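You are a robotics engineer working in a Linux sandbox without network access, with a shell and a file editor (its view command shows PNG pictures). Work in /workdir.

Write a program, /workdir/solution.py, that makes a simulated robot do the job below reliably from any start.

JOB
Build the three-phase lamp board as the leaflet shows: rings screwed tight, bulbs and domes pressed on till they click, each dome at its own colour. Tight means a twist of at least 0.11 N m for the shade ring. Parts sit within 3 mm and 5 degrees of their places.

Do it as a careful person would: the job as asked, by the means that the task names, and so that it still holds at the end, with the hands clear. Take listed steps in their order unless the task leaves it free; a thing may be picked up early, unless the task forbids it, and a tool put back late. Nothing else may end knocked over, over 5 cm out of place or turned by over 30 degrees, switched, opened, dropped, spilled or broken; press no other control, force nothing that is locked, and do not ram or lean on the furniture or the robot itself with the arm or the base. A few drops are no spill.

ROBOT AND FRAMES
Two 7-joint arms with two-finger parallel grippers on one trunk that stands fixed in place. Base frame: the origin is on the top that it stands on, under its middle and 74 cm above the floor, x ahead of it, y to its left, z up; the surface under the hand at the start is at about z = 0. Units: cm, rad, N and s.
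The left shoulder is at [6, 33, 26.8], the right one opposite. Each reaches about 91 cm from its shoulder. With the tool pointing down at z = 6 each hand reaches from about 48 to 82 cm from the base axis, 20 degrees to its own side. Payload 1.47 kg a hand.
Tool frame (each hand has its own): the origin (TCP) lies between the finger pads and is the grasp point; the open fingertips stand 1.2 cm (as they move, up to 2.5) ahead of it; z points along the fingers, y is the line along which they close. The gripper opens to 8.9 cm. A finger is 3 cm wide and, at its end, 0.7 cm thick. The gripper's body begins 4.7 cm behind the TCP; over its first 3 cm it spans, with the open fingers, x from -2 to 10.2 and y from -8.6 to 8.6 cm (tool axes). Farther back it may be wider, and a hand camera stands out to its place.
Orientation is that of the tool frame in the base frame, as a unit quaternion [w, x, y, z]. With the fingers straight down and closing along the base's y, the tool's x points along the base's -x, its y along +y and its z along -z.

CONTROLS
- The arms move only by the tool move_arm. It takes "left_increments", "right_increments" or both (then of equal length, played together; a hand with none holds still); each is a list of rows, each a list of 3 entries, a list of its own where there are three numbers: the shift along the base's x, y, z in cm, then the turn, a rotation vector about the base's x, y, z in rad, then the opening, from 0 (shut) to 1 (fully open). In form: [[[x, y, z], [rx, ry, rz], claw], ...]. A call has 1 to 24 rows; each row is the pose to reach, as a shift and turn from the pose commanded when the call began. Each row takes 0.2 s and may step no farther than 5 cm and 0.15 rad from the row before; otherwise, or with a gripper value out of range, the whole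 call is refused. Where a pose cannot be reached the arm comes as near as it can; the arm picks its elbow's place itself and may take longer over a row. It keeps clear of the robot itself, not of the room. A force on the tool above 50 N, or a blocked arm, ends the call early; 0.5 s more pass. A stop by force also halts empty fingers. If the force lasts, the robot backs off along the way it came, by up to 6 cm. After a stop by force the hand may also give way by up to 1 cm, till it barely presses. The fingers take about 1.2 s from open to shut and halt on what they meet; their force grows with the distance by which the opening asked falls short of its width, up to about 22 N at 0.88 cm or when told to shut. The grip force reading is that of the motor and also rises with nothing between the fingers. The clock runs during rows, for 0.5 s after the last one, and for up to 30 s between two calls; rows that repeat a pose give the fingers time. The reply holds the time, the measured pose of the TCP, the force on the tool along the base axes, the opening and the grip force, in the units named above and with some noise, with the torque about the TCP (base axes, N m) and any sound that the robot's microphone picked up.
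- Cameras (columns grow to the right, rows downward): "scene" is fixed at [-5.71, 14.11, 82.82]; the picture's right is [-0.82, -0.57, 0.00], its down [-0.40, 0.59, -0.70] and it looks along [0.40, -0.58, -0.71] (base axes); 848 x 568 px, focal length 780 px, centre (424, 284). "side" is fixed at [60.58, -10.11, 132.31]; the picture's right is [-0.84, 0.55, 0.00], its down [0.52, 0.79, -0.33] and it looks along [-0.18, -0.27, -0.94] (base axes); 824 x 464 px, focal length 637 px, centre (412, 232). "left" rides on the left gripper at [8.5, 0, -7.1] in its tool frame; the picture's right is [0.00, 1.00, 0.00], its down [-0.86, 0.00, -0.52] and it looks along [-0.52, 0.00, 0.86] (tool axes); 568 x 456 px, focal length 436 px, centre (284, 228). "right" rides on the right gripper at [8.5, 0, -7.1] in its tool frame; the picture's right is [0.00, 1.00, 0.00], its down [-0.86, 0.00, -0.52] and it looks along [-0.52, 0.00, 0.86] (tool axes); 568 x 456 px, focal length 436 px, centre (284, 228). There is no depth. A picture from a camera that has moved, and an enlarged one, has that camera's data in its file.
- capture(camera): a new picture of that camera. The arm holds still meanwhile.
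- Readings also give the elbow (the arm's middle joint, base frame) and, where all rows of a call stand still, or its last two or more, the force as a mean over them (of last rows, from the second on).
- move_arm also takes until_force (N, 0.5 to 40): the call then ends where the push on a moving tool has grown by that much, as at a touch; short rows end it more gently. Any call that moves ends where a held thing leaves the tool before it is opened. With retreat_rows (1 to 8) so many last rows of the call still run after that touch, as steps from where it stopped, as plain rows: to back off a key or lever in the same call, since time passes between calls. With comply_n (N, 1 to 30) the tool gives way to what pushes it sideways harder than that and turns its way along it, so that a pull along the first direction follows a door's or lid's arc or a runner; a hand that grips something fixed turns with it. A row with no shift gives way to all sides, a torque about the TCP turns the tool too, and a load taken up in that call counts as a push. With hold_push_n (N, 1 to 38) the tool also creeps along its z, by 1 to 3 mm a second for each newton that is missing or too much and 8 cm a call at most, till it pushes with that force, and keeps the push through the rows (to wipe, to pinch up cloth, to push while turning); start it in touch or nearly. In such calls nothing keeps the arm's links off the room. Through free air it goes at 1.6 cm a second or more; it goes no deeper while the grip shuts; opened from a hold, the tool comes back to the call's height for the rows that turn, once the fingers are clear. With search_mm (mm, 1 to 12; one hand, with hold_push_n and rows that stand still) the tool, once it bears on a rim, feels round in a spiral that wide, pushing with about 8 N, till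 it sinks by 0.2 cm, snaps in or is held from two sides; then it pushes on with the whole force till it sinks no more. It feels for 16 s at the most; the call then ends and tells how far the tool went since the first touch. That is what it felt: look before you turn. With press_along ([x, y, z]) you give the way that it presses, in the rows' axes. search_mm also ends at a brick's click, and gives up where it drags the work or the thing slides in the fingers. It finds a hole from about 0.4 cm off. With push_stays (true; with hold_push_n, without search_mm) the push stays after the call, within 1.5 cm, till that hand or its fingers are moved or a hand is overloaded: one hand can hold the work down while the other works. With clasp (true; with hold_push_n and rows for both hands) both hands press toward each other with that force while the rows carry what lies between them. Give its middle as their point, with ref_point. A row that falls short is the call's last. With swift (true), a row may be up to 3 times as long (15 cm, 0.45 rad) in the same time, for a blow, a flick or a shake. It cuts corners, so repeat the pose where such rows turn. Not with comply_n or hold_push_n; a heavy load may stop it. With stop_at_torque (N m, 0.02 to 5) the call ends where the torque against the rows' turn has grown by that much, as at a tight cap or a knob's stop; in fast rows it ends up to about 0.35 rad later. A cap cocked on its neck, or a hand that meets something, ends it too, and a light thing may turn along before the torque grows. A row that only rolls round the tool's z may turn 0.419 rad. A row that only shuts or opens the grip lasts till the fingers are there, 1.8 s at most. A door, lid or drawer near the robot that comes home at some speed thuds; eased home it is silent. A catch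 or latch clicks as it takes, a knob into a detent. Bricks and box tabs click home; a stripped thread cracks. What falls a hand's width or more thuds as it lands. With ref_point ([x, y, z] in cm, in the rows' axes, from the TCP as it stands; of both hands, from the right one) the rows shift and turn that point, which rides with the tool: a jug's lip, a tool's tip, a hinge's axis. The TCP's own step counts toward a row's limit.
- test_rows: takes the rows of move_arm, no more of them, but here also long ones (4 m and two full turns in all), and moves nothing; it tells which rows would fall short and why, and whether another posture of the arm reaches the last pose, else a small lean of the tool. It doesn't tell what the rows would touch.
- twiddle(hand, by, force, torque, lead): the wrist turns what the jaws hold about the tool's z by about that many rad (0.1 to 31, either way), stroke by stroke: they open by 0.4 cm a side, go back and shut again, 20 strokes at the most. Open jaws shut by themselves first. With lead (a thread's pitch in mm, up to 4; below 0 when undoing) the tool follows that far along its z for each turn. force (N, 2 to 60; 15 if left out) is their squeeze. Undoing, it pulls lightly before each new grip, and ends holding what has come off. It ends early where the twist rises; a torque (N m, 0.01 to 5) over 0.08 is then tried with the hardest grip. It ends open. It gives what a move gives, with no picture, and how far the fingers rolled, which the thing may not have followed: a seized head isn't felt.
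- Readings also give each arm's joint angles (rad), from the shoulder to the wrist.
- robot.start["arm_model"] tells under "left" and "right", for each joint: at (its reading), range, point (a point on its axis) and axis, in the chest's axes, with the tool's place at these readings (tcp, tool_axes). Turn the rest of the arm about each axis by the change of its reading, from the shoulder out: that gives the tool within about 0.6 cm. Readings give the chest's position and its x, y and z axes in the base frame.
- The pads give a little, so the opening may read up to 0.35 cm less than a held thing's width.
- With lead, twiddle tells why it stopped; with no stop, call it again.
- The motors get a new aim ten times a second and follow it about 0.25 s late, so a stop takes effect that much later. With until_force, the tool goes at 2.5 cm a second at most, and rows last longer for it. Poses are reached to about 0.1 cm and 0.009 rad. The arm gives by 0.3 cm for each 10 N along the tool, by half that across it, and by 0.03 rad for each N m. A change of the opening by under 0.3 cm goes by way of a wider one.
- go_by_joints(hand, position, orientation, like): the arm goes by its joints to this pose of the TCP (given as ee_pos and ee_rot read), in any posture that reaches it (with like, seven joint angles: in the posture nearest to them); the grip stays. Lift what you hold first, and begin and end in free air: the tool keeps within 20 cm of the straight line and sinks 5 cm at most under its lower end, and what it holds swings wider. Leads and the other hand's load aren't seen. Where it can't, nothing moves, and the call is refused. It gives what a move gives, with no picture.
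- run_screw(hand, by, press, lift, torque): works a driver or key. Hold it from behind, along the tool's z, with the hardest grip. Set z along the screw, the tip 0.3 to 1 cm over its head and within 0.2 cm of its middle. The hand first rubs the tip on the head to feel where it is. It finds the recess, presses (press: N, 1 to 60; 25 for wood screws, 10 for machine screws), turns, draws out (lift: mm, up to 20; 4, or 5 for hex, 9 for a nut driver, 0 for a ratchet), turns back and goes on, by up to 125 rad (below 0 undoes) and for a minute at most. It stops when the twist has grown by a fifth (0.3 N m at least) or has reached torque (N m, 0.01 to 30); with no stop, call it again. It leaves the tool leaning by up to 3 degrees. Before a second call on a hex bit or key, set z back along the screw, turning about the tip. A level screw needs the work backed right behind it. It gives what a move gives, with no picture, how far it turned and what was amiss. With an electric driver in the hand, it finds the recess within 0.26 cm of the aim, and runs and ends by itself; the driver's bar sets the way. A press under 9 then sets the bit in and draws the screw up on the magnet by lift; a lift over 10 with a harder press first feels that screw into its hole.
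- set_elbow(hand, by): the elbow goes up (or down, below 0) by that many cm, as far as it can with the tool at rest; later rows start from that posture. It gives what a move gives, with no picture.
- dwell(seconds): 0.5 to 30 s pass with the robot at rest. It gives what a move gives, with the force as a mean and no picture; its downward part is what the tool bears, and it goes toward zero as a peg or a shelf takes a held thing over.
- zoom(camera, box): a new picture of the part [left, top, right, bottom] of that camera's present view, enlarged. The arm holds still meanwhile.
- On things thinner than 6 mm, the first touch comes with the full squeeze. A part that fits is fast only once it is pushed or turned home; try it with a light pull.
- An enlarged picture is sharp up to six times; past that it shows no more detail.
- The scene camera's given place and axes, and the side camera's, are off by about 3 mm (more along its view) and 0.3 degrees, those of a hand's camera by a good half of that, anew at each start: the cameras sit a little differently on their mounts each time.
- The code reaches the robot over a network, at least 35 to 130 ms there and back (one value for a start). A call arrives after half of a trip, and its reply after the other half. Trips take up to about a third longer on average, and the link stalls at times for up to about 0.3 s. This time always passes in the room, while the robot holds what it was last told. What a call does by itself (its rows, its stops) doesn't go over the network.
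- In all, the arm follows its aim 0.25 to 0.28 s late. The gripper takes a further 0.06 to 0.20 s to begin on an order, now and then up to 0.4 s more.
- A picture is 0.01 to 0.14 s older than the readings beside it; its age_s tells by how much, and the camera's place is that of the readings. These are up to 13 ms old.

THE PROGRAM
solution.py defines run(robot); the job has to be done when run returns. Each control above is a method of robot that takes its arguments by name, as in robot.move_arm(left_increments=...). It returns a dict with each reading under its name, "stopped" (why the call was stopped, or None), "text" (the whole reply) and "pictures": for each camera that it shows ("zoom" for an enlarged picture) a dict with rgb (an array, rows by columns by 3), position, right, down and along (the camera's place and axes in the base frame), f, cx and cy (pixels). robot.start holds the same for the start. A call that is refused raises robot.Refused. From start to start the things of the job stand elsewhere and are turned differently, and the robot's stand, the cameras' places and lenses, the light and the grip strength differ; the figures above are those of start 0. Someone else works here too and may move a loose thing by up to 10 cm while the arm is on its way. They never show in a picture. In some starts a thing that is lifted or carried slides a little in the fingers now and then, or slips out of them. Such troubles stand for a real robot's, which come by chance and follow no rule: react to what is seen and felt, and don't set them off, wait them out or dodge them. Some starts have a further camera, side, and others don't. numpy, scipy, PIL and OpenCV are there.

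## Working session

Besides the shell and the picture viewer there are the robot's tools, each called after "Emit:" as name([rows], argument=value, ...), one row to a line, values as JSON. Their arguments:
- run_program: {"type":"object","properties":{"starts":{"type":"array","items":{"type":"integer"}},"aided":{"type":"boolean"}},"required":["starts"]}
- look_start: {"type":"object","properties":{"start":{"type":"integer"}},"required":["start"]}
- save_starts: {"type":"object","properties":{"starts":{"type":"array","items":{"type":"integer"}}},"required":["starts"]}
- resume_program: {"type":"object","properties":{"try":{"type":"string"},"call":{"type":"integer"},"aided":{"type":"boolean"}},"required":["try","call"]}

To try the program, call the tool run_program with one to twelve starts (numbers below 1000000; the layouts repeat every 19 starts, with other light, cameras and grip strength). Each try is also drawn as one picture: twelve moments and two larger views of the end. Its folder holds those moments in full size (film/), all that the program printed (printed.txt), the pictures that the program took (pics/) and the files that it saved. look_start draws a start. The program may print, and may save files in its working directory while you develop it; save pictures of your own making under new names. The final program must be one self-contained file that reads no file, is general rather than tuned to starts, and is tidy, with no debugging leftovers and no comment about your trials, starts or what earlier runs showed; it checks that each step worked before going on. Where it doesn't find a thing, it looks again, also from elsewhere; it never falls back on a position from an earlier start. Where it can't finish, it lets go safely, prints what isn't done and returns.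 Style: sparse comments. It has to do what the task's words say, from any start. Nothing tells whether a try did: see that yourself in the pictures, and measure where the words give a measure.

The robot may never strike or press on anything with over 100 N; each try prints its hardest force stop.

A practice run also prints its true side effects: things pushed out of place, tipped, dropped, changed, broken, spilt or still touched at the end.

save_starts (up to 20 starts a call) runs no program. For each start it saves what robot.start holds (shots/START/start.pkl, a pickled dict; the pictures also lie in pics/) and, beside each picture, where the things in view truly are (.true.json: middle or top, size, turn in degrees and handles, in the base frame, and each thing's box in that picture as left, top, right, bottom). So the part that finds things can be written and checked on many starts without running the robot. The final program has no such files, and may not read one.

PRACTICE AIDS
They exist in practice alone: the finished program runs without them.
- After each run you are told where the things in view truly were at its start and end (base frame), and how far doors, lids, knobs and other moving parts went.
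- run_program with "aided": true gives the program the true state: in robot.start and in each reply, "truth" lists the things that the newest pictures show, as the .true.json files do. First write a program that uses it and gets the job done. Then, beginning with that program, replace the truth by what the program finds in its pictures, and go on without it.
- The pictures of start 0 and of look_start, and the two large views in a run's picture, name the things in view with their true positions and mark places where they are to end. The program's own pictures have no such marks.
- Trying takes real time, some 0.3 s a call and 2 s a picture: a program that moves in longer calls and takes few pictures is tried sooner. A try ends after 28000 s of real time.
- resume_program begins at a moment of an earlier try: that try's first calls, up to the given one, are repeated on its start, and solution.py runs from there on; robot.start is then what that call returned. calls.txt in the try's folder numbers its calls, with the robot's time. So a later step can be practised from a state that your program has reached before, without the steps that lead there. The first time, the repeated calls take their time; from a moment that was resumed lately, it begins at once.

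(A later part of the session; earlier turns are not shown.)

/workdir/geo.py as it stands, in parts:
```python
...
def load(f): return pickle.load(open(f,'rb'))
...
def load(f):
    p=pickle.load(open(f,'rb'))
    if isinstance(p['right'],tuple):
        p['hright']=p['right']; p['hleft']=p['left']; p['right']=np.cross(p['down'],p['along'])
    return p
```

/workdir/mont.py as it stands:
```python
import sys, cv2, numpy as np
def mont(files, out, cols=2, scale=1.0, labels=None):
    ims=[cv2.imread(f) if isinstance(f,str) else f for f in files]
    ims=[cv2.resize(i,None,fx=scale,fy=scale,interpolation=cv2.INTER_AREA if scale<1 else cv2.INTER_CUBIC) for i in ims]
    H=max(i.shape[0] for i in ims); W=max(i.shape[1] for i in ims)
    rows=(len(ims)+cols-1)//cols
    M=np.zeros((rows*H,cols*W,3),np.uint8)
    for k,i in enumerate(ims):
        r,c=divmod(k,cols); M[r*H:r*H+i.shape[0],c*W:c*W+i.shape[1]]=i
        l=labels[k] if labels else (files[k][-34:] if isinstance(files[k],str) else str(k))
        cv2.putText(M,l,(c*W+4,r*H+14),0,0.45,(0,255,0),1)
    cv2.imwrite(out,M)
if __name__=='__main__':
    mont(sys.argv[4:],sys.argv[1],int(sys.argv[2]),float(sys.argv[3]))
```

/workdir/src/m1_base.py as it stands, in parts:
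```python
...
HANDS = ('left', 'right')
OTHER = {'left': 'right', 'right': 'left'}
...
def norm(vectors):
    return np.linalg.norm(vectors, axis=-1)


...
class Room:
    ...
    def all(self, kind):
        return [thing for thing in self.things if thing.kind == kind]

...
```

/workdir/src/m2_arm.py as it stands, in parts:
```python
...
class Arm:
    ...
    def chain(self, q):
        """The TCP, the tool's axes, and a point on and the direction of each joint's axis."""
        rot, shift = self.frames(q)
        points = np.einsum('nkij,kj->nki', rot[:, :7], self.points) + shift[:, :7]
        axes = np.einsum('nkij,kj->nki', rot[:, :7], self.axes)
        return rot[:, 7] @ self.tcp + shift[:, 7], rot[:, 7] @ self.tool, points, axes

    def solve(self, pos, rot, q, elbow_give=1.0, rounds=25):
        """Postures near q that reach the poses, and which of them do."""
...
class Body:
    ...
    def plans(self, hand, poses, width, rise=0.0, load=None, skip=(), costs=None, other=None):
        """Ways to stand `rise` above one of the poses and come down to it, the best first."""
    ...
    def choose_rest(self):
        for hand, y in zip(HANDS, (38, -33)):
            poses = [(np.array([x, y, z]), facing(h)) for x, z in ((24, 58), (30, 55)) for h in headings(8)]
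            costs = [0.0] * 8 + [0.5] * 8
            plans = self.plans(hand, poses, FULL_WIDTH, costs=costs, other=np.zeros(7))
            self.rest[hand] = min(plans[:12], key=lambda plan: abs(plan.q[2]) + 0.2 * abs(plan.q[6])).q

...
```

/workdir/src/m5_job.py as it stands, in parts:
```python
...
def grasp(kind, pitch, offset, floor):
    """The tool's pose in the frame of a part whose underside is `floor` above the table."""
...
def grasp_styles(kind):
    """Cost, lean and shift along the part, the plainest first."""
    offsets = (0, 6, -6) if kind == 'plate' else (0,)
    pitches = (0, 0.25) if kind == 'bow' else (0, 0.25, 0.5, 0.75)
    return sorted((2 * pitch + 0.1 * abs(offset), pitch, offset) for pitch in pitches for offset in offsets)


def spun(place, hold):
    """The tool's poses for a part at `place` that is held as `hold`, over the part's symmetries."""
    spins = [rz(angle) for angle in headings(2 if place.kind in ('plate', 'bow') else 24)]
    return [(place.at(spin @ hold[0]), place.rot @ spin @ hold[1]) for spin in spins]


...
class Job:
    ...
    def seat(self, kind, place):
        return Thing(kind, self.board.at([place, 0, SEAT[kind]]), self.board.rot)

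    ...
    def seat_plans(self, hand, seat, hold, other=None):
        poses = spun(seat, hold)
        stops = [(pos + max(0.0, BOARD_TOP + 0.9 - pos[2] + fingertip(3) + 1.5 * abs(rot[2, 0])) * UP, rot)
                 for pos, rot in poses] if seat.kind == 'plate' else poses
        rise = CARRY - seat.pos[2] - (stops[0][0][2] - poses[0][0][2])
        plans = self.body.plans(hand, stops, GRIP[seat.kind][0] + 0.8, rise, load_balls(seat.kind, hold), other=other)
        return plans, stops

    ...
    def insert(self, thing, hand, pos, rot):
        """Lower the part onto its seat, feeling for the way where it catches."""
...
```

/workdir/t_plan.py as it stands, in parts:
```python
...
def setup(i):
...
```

```bash
cd /workdir && cat > t4.py <<'EOF'
from t_plan import *
exec(open('src/m5_job.py').read())
b,room=setup(16); b.choose_rest(); print(b.rest)
for h in HANDS: print(b.arms[h].chain(b.rest[h][None])[0], b.arms[h].chain(b.rest[h][None])[2][0,3])
class E: 
    def crowding(s,*a): return 0
J=Job.__new__(Job); J.room=room; J.body=b; J.eyes=E(); J.fitted={}
t=room.all('plate')[0]; seat=J.seat('plate',0)
for cost,pitch,off in grasp_styles('plate'):
    hold=grasp('plate',pitch,off,1.2); poses=spun(t,hold); s=''
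    for h in HANDS:
        o=b.rest[OTHER[h]]
        s+=f" {h} pick {len(b.plans(h,poses,7.2,12.0,skip=[t],other=o))} put {len(J.seat_plans(h,seat,hold,o)[0])}"
    print(pitch,off,s)
print([(t.kind,t.pos) for t in room.things])
EOF
python3 t4.py; python3 - <<'EOF'
import pickle,cv2,glob,sys
sys.path.insert(0,'/workdir')
from mont import mont
fs=['runs/023_start11/d004_survey.pkl','runs/023_start16/d001_survey.pkl','runs/023_start16/d004_survey.pkl','runs/023_start7/d004_survey.pkl']
fs+=[f for f in sorted(glob.glob('runs/023_start7/d*refine_dome.pkl'))][-1:]+[f for f in sorted(glob.glob('runs/023_start2/d*refine_ring.pkl'))][-1:]
mont([cv2.imdecode(pickle.load(open(f,'rb'))['png'],1)[:,:,::-1] for f in fs],'v/o.png',3,0.9,fs)
EOF
```

```text
{'left': array([-0.27, -0.53, -0.  ,  1.4 , -0.  ,  2.27, -0.27]), 'right': array([-1.44, -0.73,  0.38,  1.36,  0.39,  2.44, -0.06])}
[[24. 38. 58.]] [-3.85 30.27 54.76]
[[ 24. -33.  58.]] [  5.76 -16.92  51.85]
0 0  left pick 0 put 9 right pick 0 put 4
0.25 0  left pick 0 put 11 right pick 0 put 5
0 -6  left pick 0 put 12 right pick 0 put 5
0 6  left pick 0 put 12 right pick 0 put 4
0.5 0  left pick 0 put 9 right pick 0 put 9
0.25 -6  left pick 0 put 10 right pick 0 put 7
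0.25 6  left pick 0 put 10 right pick 0 put 4
0.75 0  left pick 0 put 8 right pick 0 put 6
0.5 -6  left pick 0 put 8 right pick 0 put 6
0.5 6  left pick 0 put 11 right pick 0 put 5
0.75 -6  left pick 0 put 7 right pick 0 put 5
0.75 6  left pick 0 put 9 right pick 0 put 6
[('board', array([ 30.3, -12.1,   0. ])), ('plate', array([ 19.8, -12.8,   1.2])), ('bow', array([ 28. , -31.9,   0.4])), ('ring', array([  4.7, -10.9,   0. ])), ('bulb', array([40.7, -3.1,  0. ])), ('dome', array([31.1, 14.9,  0. ])), ('ring', array([28. ,  4.7,  0. ])), ('bulb', array([ 40.1, -15.7,   0.4])), ('dome', array([38.5, 13.9,  0. ])), ('ring', array([39.8,  2.9,  0. ])), ('bulb', array([ 40.8, -21.2,   0.4])), ('dome', array([9. , 8.9, 0. ])), ('stand', array([ 28. , -31.9,   0. ]))]
```

View /workdir/v/o.png

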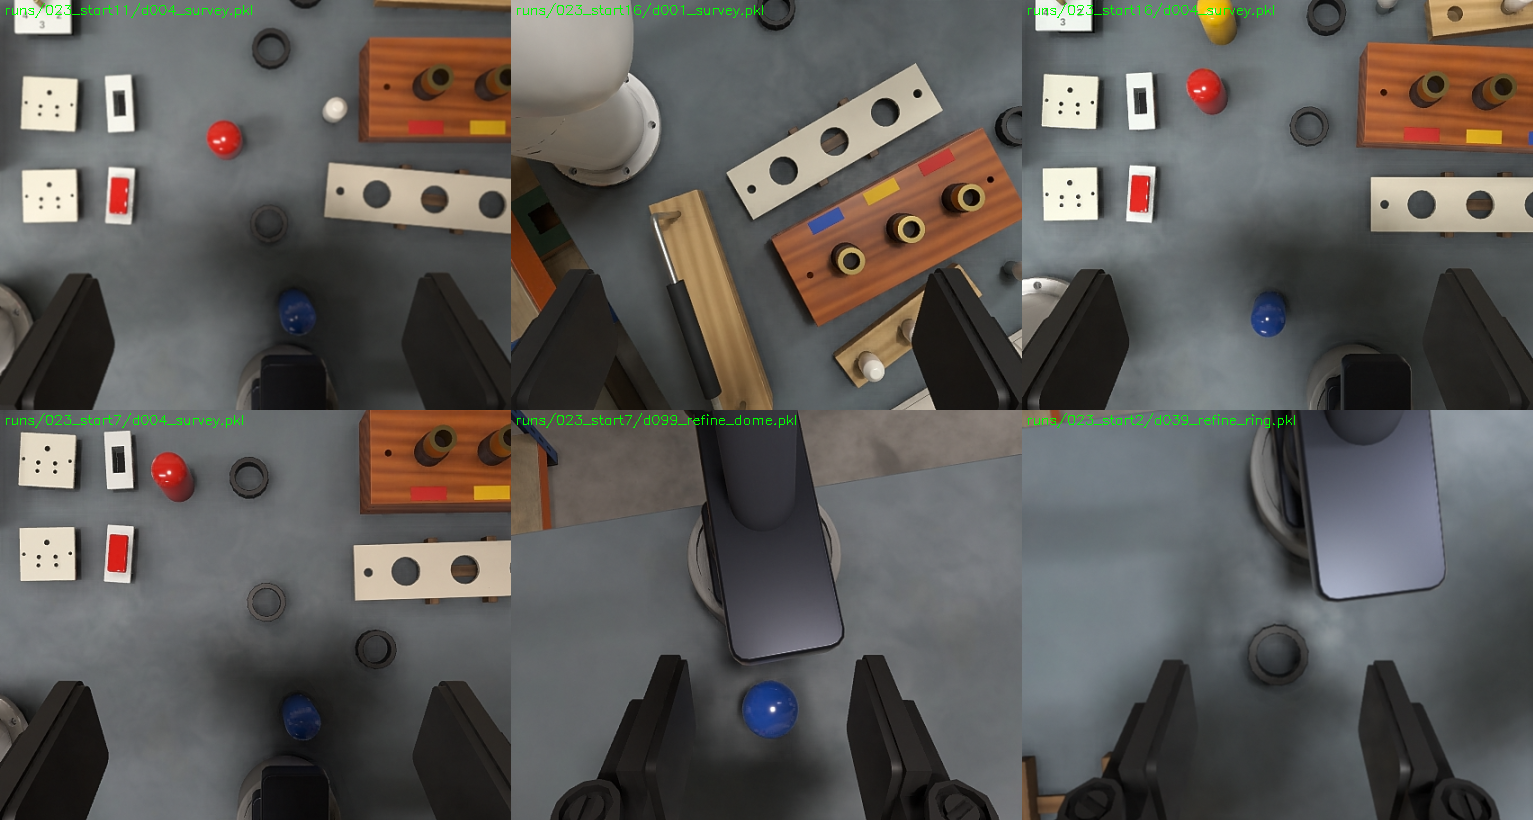

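```bash
cd /workdir && cat > dl.py <<'EOF'
import pickle,cv2,glob,numpy as np
np.set_printoptions(precision=2,suppress=True,linewidth=170)
def load(f):
    r=pickle.load(open(f,'rb')); r['rgb']=cv2.imdecode(r['png'],1); r['file']=f
    for k in ('position','right','down','along'): r[k]=np.array(r[k],float)
    return r
def ray(p,u,v): d=p['along']+(u-p['cx'])/p['f']*p['right']+(v-p['cy'])/p['f']*p['down']; return d/np.linalg.norm(d)
def proj(p,P):
    d=np.asarray(P)-p['position']; z=d@p['along']
    return np.stack([p['cx']+p['f']*(d@p['right'])/z, p['cy']+p['f']*(d@p['down'])/z],-1)
def tri(obs):
    A=np.zeros((3,3));b=np.zeros(3)
    for p,u,v in obs:
        d=ray(p,u,v); M=np.eye(3)-np.outer(d,d); A+=M; b+=M@p['position']
    return np.linalg.solve(A,b)
def bgr(p): return np.ascontiguousarray(p['rgb'][:,:,::-1])
EOF
python3 - <<'EOF'
from dl import *
from mont import mont
a=load('runs/023_start7/d099_refine_dome.pkl'); b=load('runs/023_start2/d039_refine_ring.pkl'); c=load('runs/023_start11/d004_survey.pkl')
print(tri([(a,247,282),(b,331,213),(c,363,394)]),tri([(a,373,257),(b,475,196),(c,288,394)]))
ims=[]
s=[load(f) for f in ('runs/023_start7/d005_scene.pkl','runs/023_start5/d005_scene.pkl')]
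for p in [a,b]+s:
    im=bgr(p)
    for z,col in ((8.8,(0,255,0)),(7.6,(0,255,255))):
        P=np.array([(6.6,-2.2,z),(6.6,2.2,z),(-8,2.2,z),(-8,-2.2,z)]); cv2.polylines(im,[proj(p,P).astype(np.int32)],True,col,1)
    for z in (0,3.5):
        t=np.linspace(0,6.3,40); cv2.polylines(im,[proj(p,np.c_[4.5*np.cos(t),4.5*np.sin(t),0*t+z]).astype(np.int32)],True,(0,0,255),1)
    if p['camera']=='scene':
        u,v=proj(p,[0,0,6]).astype(int); im=cv2.resize(im[max(v-100,0):v+100,max(u-125,0):u+125],None,fx=2.2,fy=2.2)
    ims.append(im)
mont(ims,'v/o.png',2,1)
EOF
```

```text
[ 7.33 -2.67  9.24] [7.35 2.99 9.59]
```

View /workdir/v/o.png

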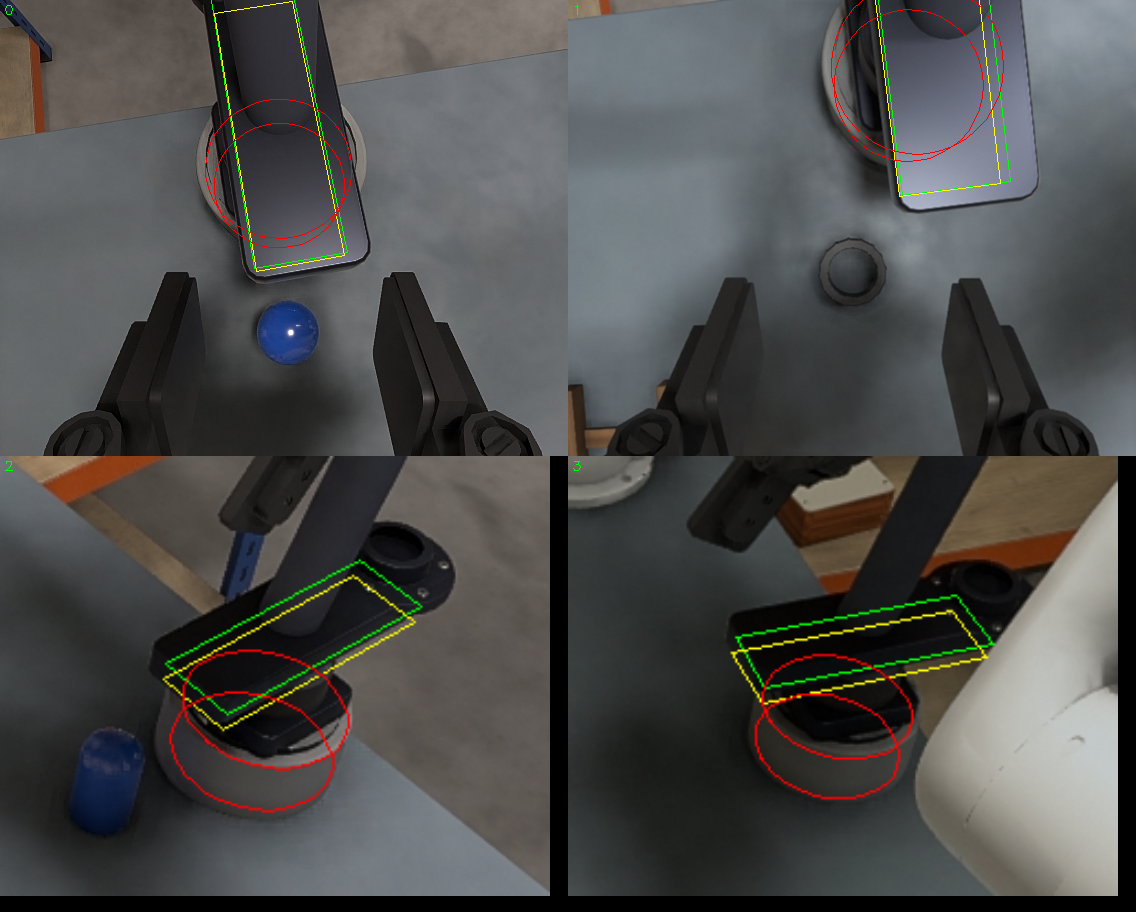

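```bash
cd /workdir && python3 - <<'EOF'
from dl import *
from mont import mont
fs=[]
for d,k in (('023_start0',1),('023_start9',3)):
    for kind in ('plate','ring','bulb','dome'):
        g=sorted(glob.glob(f'runs/{d}/d*_held_{kind}.pkl')); fs.append(g[min(k,len(g)-1)])
for kind in ('ring','bulb','dome','bow'): fs.append(sorted(glob.glob(f'runs/023_start5/d*_entry_{kind}.pkl'))[-1])
mont([bgr(load(f)) for f in fs],'v/o.png',4,0.75,[f[5:] for f in fs])
EOF
```

```text
(no output)
```

View /workdir/v/o.png

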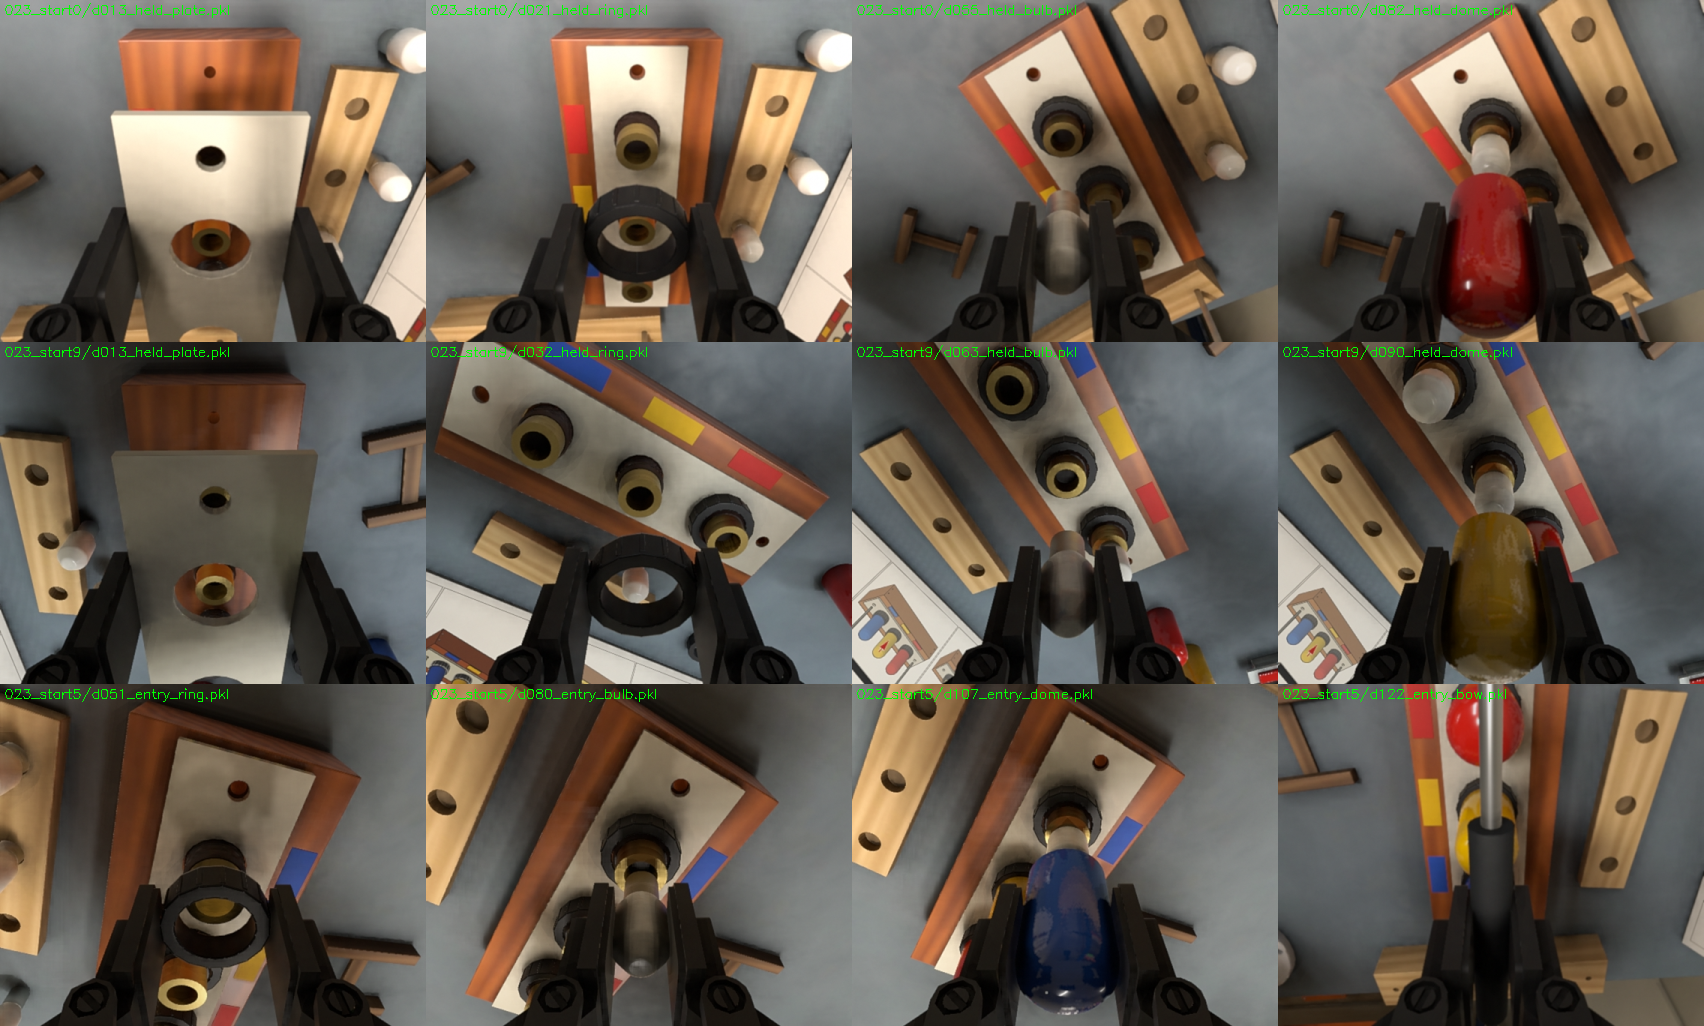

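```bash
cd /workdir && cat > t5.py <<'EOF'
from dl import *
import matplotlib; matplotlib.use('Agg'); import matplotlib.pyplot as plt
EOF
python3 t5.py 2>&1 | tail -1; cat > t5.py <<'EOF'
from dl import *
rng=np.random.default_rng(0)
def rz(a): c,s=np.cos(a),np.sin(a); return np.array([[c,-s,0],[s,c,0],[0,0,1]])
out={}
def take(p,im,P):
    uv=proj(p,P); ok=(uv[:,0]>3)&(uv[:,0]<564)&(uv[:,1]>3)&(uv[:,1]<270); uv=uv[ok].round().astype(int)
    return np.log(im[uv[:,1],uv[:,0]]+2)
for d in sorted(glob.glob('runs/02[23]_start*')):
    per=[]
    for f in sorted(glob.glob(d+'/d*_survey.pkl'))[:4]+sorted(glob.glob(d+'/d*_calib.pkl')):
        p=load(f); im=cv2.GaussianBlur(p['rgb'].astype(np.float32),(0,0),1.2); T=p['truth']
        b=[t for t in T if t['name']=='lamp board']
        if not b: continue
        P=np.c_[rng.uniform(12,45,600),b[0]['centre'][1]+rng.uniform(-20,30,600),np.zeros(600)]
        uv=proj(p,P); ok=np.ones(600,bool)
        for t in T:
            bx=t.get('box') 
            if bx: ok&=~((uv[:,0]>bx[0]-4)&(uv[:,0]<bx[2]+4)&(uv[:,1]>bx[1]-4)&(uv[:,1]<bx[3]+4))
        c=take(p,im,P[ok])
        if len(c)<20: continue
        ref=np.median(c,0); per.append((p['camera'][0],ref)); out.setdefault('table',[]).append(c-ref)
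        for t in T:
            n=t['name']; R=rz(np.radians(t['yaw'])); C=np.array(t['centre'])*[1,1,0]; k=20; u=rng.uniform(-1,1,k); s=rng.choice([-1,1],k); a=rng.uniform(0,6.3,k)
            L={'lamp board':np.c_[10*u,2.6*s,4+0*u],'front plate':np.c_[10*u,2.1*s,1.6+0*u],'guard stand':np.c_[10*u,1.8*s,3.6+0*u],'bulb block':np.c_[7*u,1.5*s,1.4+0*u],
               'shade ring':np.c_[1.72*np.cos(a),1.72*np.sin(a),1.2+0*u],'push-in bulb':np.c_[.6*np.cos(a),.6*np.sin(a),3.6+0*u],'guard bow':np.c_[4*u,0*u,12+0*u]}
            if 'dome' in n: L[n]=np.c_[np.cos(a),np.sin(a),3.5+1*u]
            if n in L and t['foot_top_z'][0]<1.3: out.setdefault(n,[]).append(take(p,im,L[n]@R.T+C)-ref)
    for h in 'rl':
        a=np.array([r for k,r in per if k==h])
        if len(a): print(d[9:],h,'r-g',(a[:,0]-a[:,1]).mean().round(2),'±',(a[:,0]-a[:,1]).std().round(2),'b-g',(a[:,2]-a[:,1]).mean().round(2),'±',(a[:,2]-a[:,1]).std().round(2),'G',np.exp(a[:,1]).round())
for n,c in out.items():
    c=np.vstack(c); q=[3,20,50,80,97]
    print(f'{n:17}',len(c),'r-g',np.percentile(c[:,0]-c[:,1],q),'b-g',np.percentile(c[:,2]-c[:,1],q),'g',np.percentile(c[:,1],q))
print(T[0])
EOF
python3 t5.py
```

```text
ModuleNotFoundError: No module named 'matplotlib'
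start3 r r-g 0.07 ± 0.11 b-g -0.06 ± 0.05 G [ 97. 106.  74. 109.  63.  99.  92. 103.]
start3 l r-g 0.19 ± 0.09 b-g -0.19 ± 0.1 G [ 72. 120.  88.  81.]
start0 r r-g 0.22 ± 0.18 b-g -0.2 ± 0.13 G [104. 102. 117. 130.  68.  85.  89.  79.]
start1 r r-g 0.08 ± 0.09 b-g -0.08 ± 0.09 G [111.  75.  74.  96.  81.  96.  85.  90.]
start1 l r-g 0.27 ± 0.09 b-g -0.27 ± 0.12 G [ 77. 109.  77.  73.]
start11 r r-g 0.1 ± 0.11 b-g -0.1 ± 0.09 G [102. 117.  79.  96.  80.  93.  93.  96.]
start11 l r-g 0.37 ± 0.05 b-g -0.28 ± 0.11 G [72. 98. 65. 53.]
start13 r r-g -0.05 ± 0.04 b-g -0.07 ± 0.1 G [106.  87.  78.  92.]
start13 l r-g 0.27 ± 0.13 b-g -0.23 ± 0.12 G [ 65. 108.  71.  56.]
start15 r r-g 0.1 ± 0.1 b-g -0.08 ± 0.14 G [129. 127. 101. 117.  89. 126. 103.  89.]
start16 r r-g 0.01 ± 0.07 b-g -0.04 ± 0.05 G [ 97. 100.  87. 102.]
start2 r r-g 0.07 ± 0.11 b-g -0.05 ± 0.09 G [ 96. 110.  63.  99.  78. 101. 110.  95.]
start2 l r-g 0.24 ± 0.08 b-g -0.19 ± 0.14 G [ 75. 102.  66.  61.]
start4 r r-g 0.09 ± 0.12 b-g -0.09 ± 0.12 G [140. 137.  89. 116.  81. 121.  93.  88.]
start4 l r-g 0.12 ± 0.05 b-g -0.09 ± 0.05 G [ 89. 147. 120. 120.]
start5 r r-g 0.09 ± 0.1 b-g -0.05 ± 0.09 G [ 99.  73.  70.  99.  82. 102.  95.  74.]
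start5 l r-g 0.28 ± 0.11 b-g -0.26 ± 0.12 G [ 73. 116.  77.  74.]
start6 r r-g 0.09 ± 0.13 b-g -0.1 ± 0.1 G [106.  89.  88. 112.  69. 106.  97. 109.]
start6 l r-g 0.25 ± 0.11 b-g -0.19 ± 0.14 G [ 91. 124.  75.  63.]
start7 r r-g 0.07 ± 0.06 b-g -0.05 ± 0.05 G [115. 124.  70.  99. 106. 109.  96.  96.]
start7 l r-g 0.32 ± 0.06 b-g -0.23 ± 0.14 G [ 57. 103.  66.  49.]
start9 r r-g 0.06 ± 0.11 b-g -0.0 ± 0.06 G [111. 108.  75.  95.  67. 101.  97.  87.]
start9 l r-g 0.15 ± 0.09 b-g -0.17 ± 0.12 G [ 73. 109.  84.  88.]
table             27428 r-g [-0.37 -0.17 -0.03  0.24  0.56] b-g [-0.69 -0.23  0.    0.12  0.35] g [-1.14 -0.34  0.    0.28  0.7 ]
lamp board        1785 r-g [-0.25 -0.01  0.17  0.38  0.58] b-g [-0.81 -0.46 -0.18 -0.02  0.16] g [-0.66 -0.21  0.09  0.49  0.77]
front plate       517 r-g [-0.25 -0.05  0.05  0.08  0.1 ] b-g [-0.14 -0.13 -0.11 -0.04  0.14] g [0.32 0.57 0.64 0.71 0.98]
guard bow         80 r-g [-0.12 -0.11 -0.03  0.05  0.06] b-g [-0.07 -0.05  0.04  0.24  0.26] g [-1.26 -1.15 -0.92 -0.76 -0.69]
shade ring        1369 r-g [-0.29 -0.11 -0.02  0.04  0.07] b-g [-0.06 -0.03 -0.    0.11  0.32] g [-1.19 -0.62 -0.44 -0.24  0.16]
push-in bulb      1626 r-g [-0.33 -0.21 -0.01  0.07  0.1 ] b-g [-0.08 -0.05  0.03  0.16  0.3 ] g [0.19 0.47 0.7  0.93 1.18]
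red lamp dome     278 r-g [0.43 1.23 1.42 1.6  1.71] b-g [-0.36 -0.29 -0.22 -0.1   0.  ] g [-1.21 -1.02 -0.82 -0.53  0.31]
yellow lamp dome  301 r-g [0.11 0.16 0.22 0.28 0.32] b-g [-3.81 -2.76 -1.87 -1.45 -0.71] g [-0.21  0.39  0.59  0.75  0.88]
blue lamp dome    149 r-g [-0.76 -0.7  -0.6  -0.42 -0.24] b-g [0.4  0.61 0.68 0.71 0.74] g [-0.58 -0.41 -0.26 -0.13  0.24]
guard stand       182 r-g [-0.06  0.01  0.18  0.26  0.33] b-g [-0.49 -0.39 -0.29 -0.14 -0.07] g [-1.06 -0.08  0.08  0.35  0.71]
bulb block        762 r-g [-0.2  -0.06  0.13  0.22  0.28] b-g [-0.39 -0.32 -0.24 -0.15  0.01] g [-0.11  0.22  0.41  0.65  0.92]
{'name': 'lamp board', 'centre': [35.4, -23.7, 3.5], 'size': [23.0, 9.6, 7.0], 'yaw': -87.0, 'tilt': 0, 'foot_top_z': [0.0, 7.0]}
```

```bash
cd /workdir && ls && wc -l src/* && cat build.py && cat src/m1_base.py
```

```text
build.py
dl.py
exp.py
geo.py
kin0.py
lib0.py
mont.py
pics
runs
shots
solution.py
sph.py
src
start0
t2.py
t3.py
t4.py
t5.py
t_plan.py
v
  105 src/dev_eyes.py
   58 src/dev_truth.py
  143 src/m1_base.py
  339 src/m2_arm.py
  343 src/m5_job.py
  988 total
import sys,re
mode=sys.argv[1]
files={'truth':'m1_base dev_truth m2_arm dev_eyes m5_job','dev':'m1_base dev_truth m2_arm m3_fit m4_eyes m5_job','final':'m1_base m2_arm m3_fit m4_eyes m5_job'}[mode].split()
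s=''.join(open(f'src/{f}.py').read() for f in files)
if mode=='final':
    s='\n'.join(l for l in s.split('\n') if not l.rstrip().endswith('#D'))
if 'nodump' in sys.argv: s=s.replace("'dump': True","'dump': False")
open('solution.py','w').write(s); compile(s,'solution.py','exec'); print(len(s.split('\n')),'lines')
"""Builds the three-phase lamp board: plate, shade rings, bulbs, domes, guard bow.

Lengths are in cm. A thing's frame has its origin in the middle of its underside,
x along its length and z up.
"""
from dataclasses import dataclass, field

import cv2
import numpy as np
from scipy import ndimage
from scipy.sparse.csgraph import dijkstra
from scipy.spatial.transform import Rotation

HANDS = ('left', 'right')
OTHER = {'left': 'right', 'right': 'left'}
UP = np.array([0.0, 0.0, 1.0])
FULL_WIDTH = 8.89
CAMERA_AT = np.array([8.5, 0.0, -7.1])
CAMERA_ALONG = np.array([-0.517, 0.0, 0.856])

HOLDERS = (-6.0, 0.0, 6.0)
BOARD_TOP, COLLAR_TOP, HOLDER_TOP = 4.0, 5.7, 7.0
BOW_SPAN, BOW_BAR = 9.8, 11.6
HEIGHT = {'plate': 0.4, 'ring': 1.2, 'bulb': 4.65, 'dome': 5.7, 'bow': 12.3}

# Upright prisms round each thing: shift along it, half length, half width, rounding, height.
SOLIDS = {
    'board': [(0, 11.5, 4.8, 0, 4.4)] + [(x, 0, 0, 1.4, HOLDER_TOP) for x in HOLDERS],
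    'plate': [(0, 11.2, 2.8, 0, 0.4)],
    'ring': [(0, 0, 0, 2.0, 1.2)],
    'bulb': [(0, 0, 0, 1.1, 4.7)],
    'dome': [(0, 0, 0, 1.7, 5.7)],
    'bow': [(0, 9.5, 0, 0.7, 12.3)],
    'stand': [(0, 11.5, 2.5, 0, 3.6)],
}


class Trouble(Exception):
    """A step went wrong and may be tried again."""


def turn(vector):
    return Rotation.from_rotvec(vector).as_matrix()


def rotvec(matrix):
    return Rotation.from_matrix(matrix).as_rotvec()


def rz(angle):
    return turn([0.0, 0.0, angle])


def wrap(angle):
    return (angle + np.pi) % (2 * np.pi) - np.pi


def norm(vectors):
    return np.linalg.norm(vectors, axis=-1)


def unit(vectors):
    return vectors / np.maximum(norm(vectors), 1e-9)[..., None]


def heading_of(rot):
    return np.arctan2(rot[1, 0], rot[0, 0])


def facing(heading, pitch=0.0, roll=0.0):
    """Tool pointing down with its camera towards the heading, then leaned about its y and x."""
    return rz(heading) @ np.diag([1.0, -1.0, -1.0]) @ turn([0, pitch, 0]) @ turn([roll, 0, 0])


def headings(count):
    return np.arange(count) * 2 * np.pi / count


def fingertip(width):
    """How far the fingertips stand ahead of the TCP."""
    return np.sqrt(30.25 - (width / 2 - 0.9) ** 2) - 3.0


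@dataclass(eq=False)
class Thing:
    kind: str
    pos: np.ndarray
    rot: np.ndarray = field(default_factory=lambda: np.eye(3))
    colour: str = ''

    def at(self, points):
        return self.pos + np.asarray(points, float) @ self.rot.T

    def upright(self):
        return abs(self.rot[2, 2]) > 0.9

    def solids(self):
        if not self.upright():
            reach = max(HEIGHT[self.kind] / 2, SOLIDS[self.kind][0][1])
            return [(*self.at([0, 0, HEIGHT[self.kind] / 2])[:2], 0, 0, 0, reach, 3.4)]
        return [(*self.at([x, 0, 0])[:2], heading_of(self.rot), length, width, rounding, self.pos[2] + height)
                for x, length, width, rounding, height in SOLIDS[self.kind]]


class Room:
    """What the arms must keep off. Until it has been seen, it is taken to be narrow."""
    LEAN = 0.54

    def __init__(self):
        self.right_edge = -41.0
        self.far_wall = 66.0
        self.leaflets = [(-200.0, 200.0, 45.0)]
        self.things = []

    def all(self, kind):
        return [thing for thing in self.things if thing.kind == kind]

    def gap(self, points, skip=()):
        """Distance of each point from the nearest obstacle other than the table."""
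        x, y, z = np.moveaxis(points, -1, 0)
        gap = np.minimum(np.minimum(y - self.right_edge + 4.5, self.far_wall - x), x + 32)
        for low, high, foot in self.leaflets:
            ahead = (foot + self.LEAN * z - x) / np.hypot(1, self.LEAN)
            beside = np.maximum(low - y, y - high)
            gap = np.minimum(gap, outside(ahead, beside, z - 27))
        solids = [solid for thing in self.things if thing not in skip for solid in thing.solids()]
        low = z < 22
        if solids and low.any():
            cx, cy, yaw, length, width, rounding, top = np.array(solids).T
            dx, dy = x[low, None] - cx, y[low, None] - cy
            along = np.abs(dx * np.cos(yaw) + dy * np.sin(yaw)) - length
            across = np.abs(dy * np.cos(yaw) - dx * np.sin(yaw)) - width
            distance = outside(outside(along, across) - rounding, z[low, None] - top)
            gap[low] = np.minimum(gap[low], distance.min(1))
        return gap


def outside(*excess):
    """Signed distance from a box, given how far a point lies beyond each pair of its faces."""
    excess = np.array(np.broadcast_arrays(*excess))
    return np.sqrt((np.maximum(excess, 0) ** 2).sum(0)) + np.minimum(excess.max(0), 0)
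```

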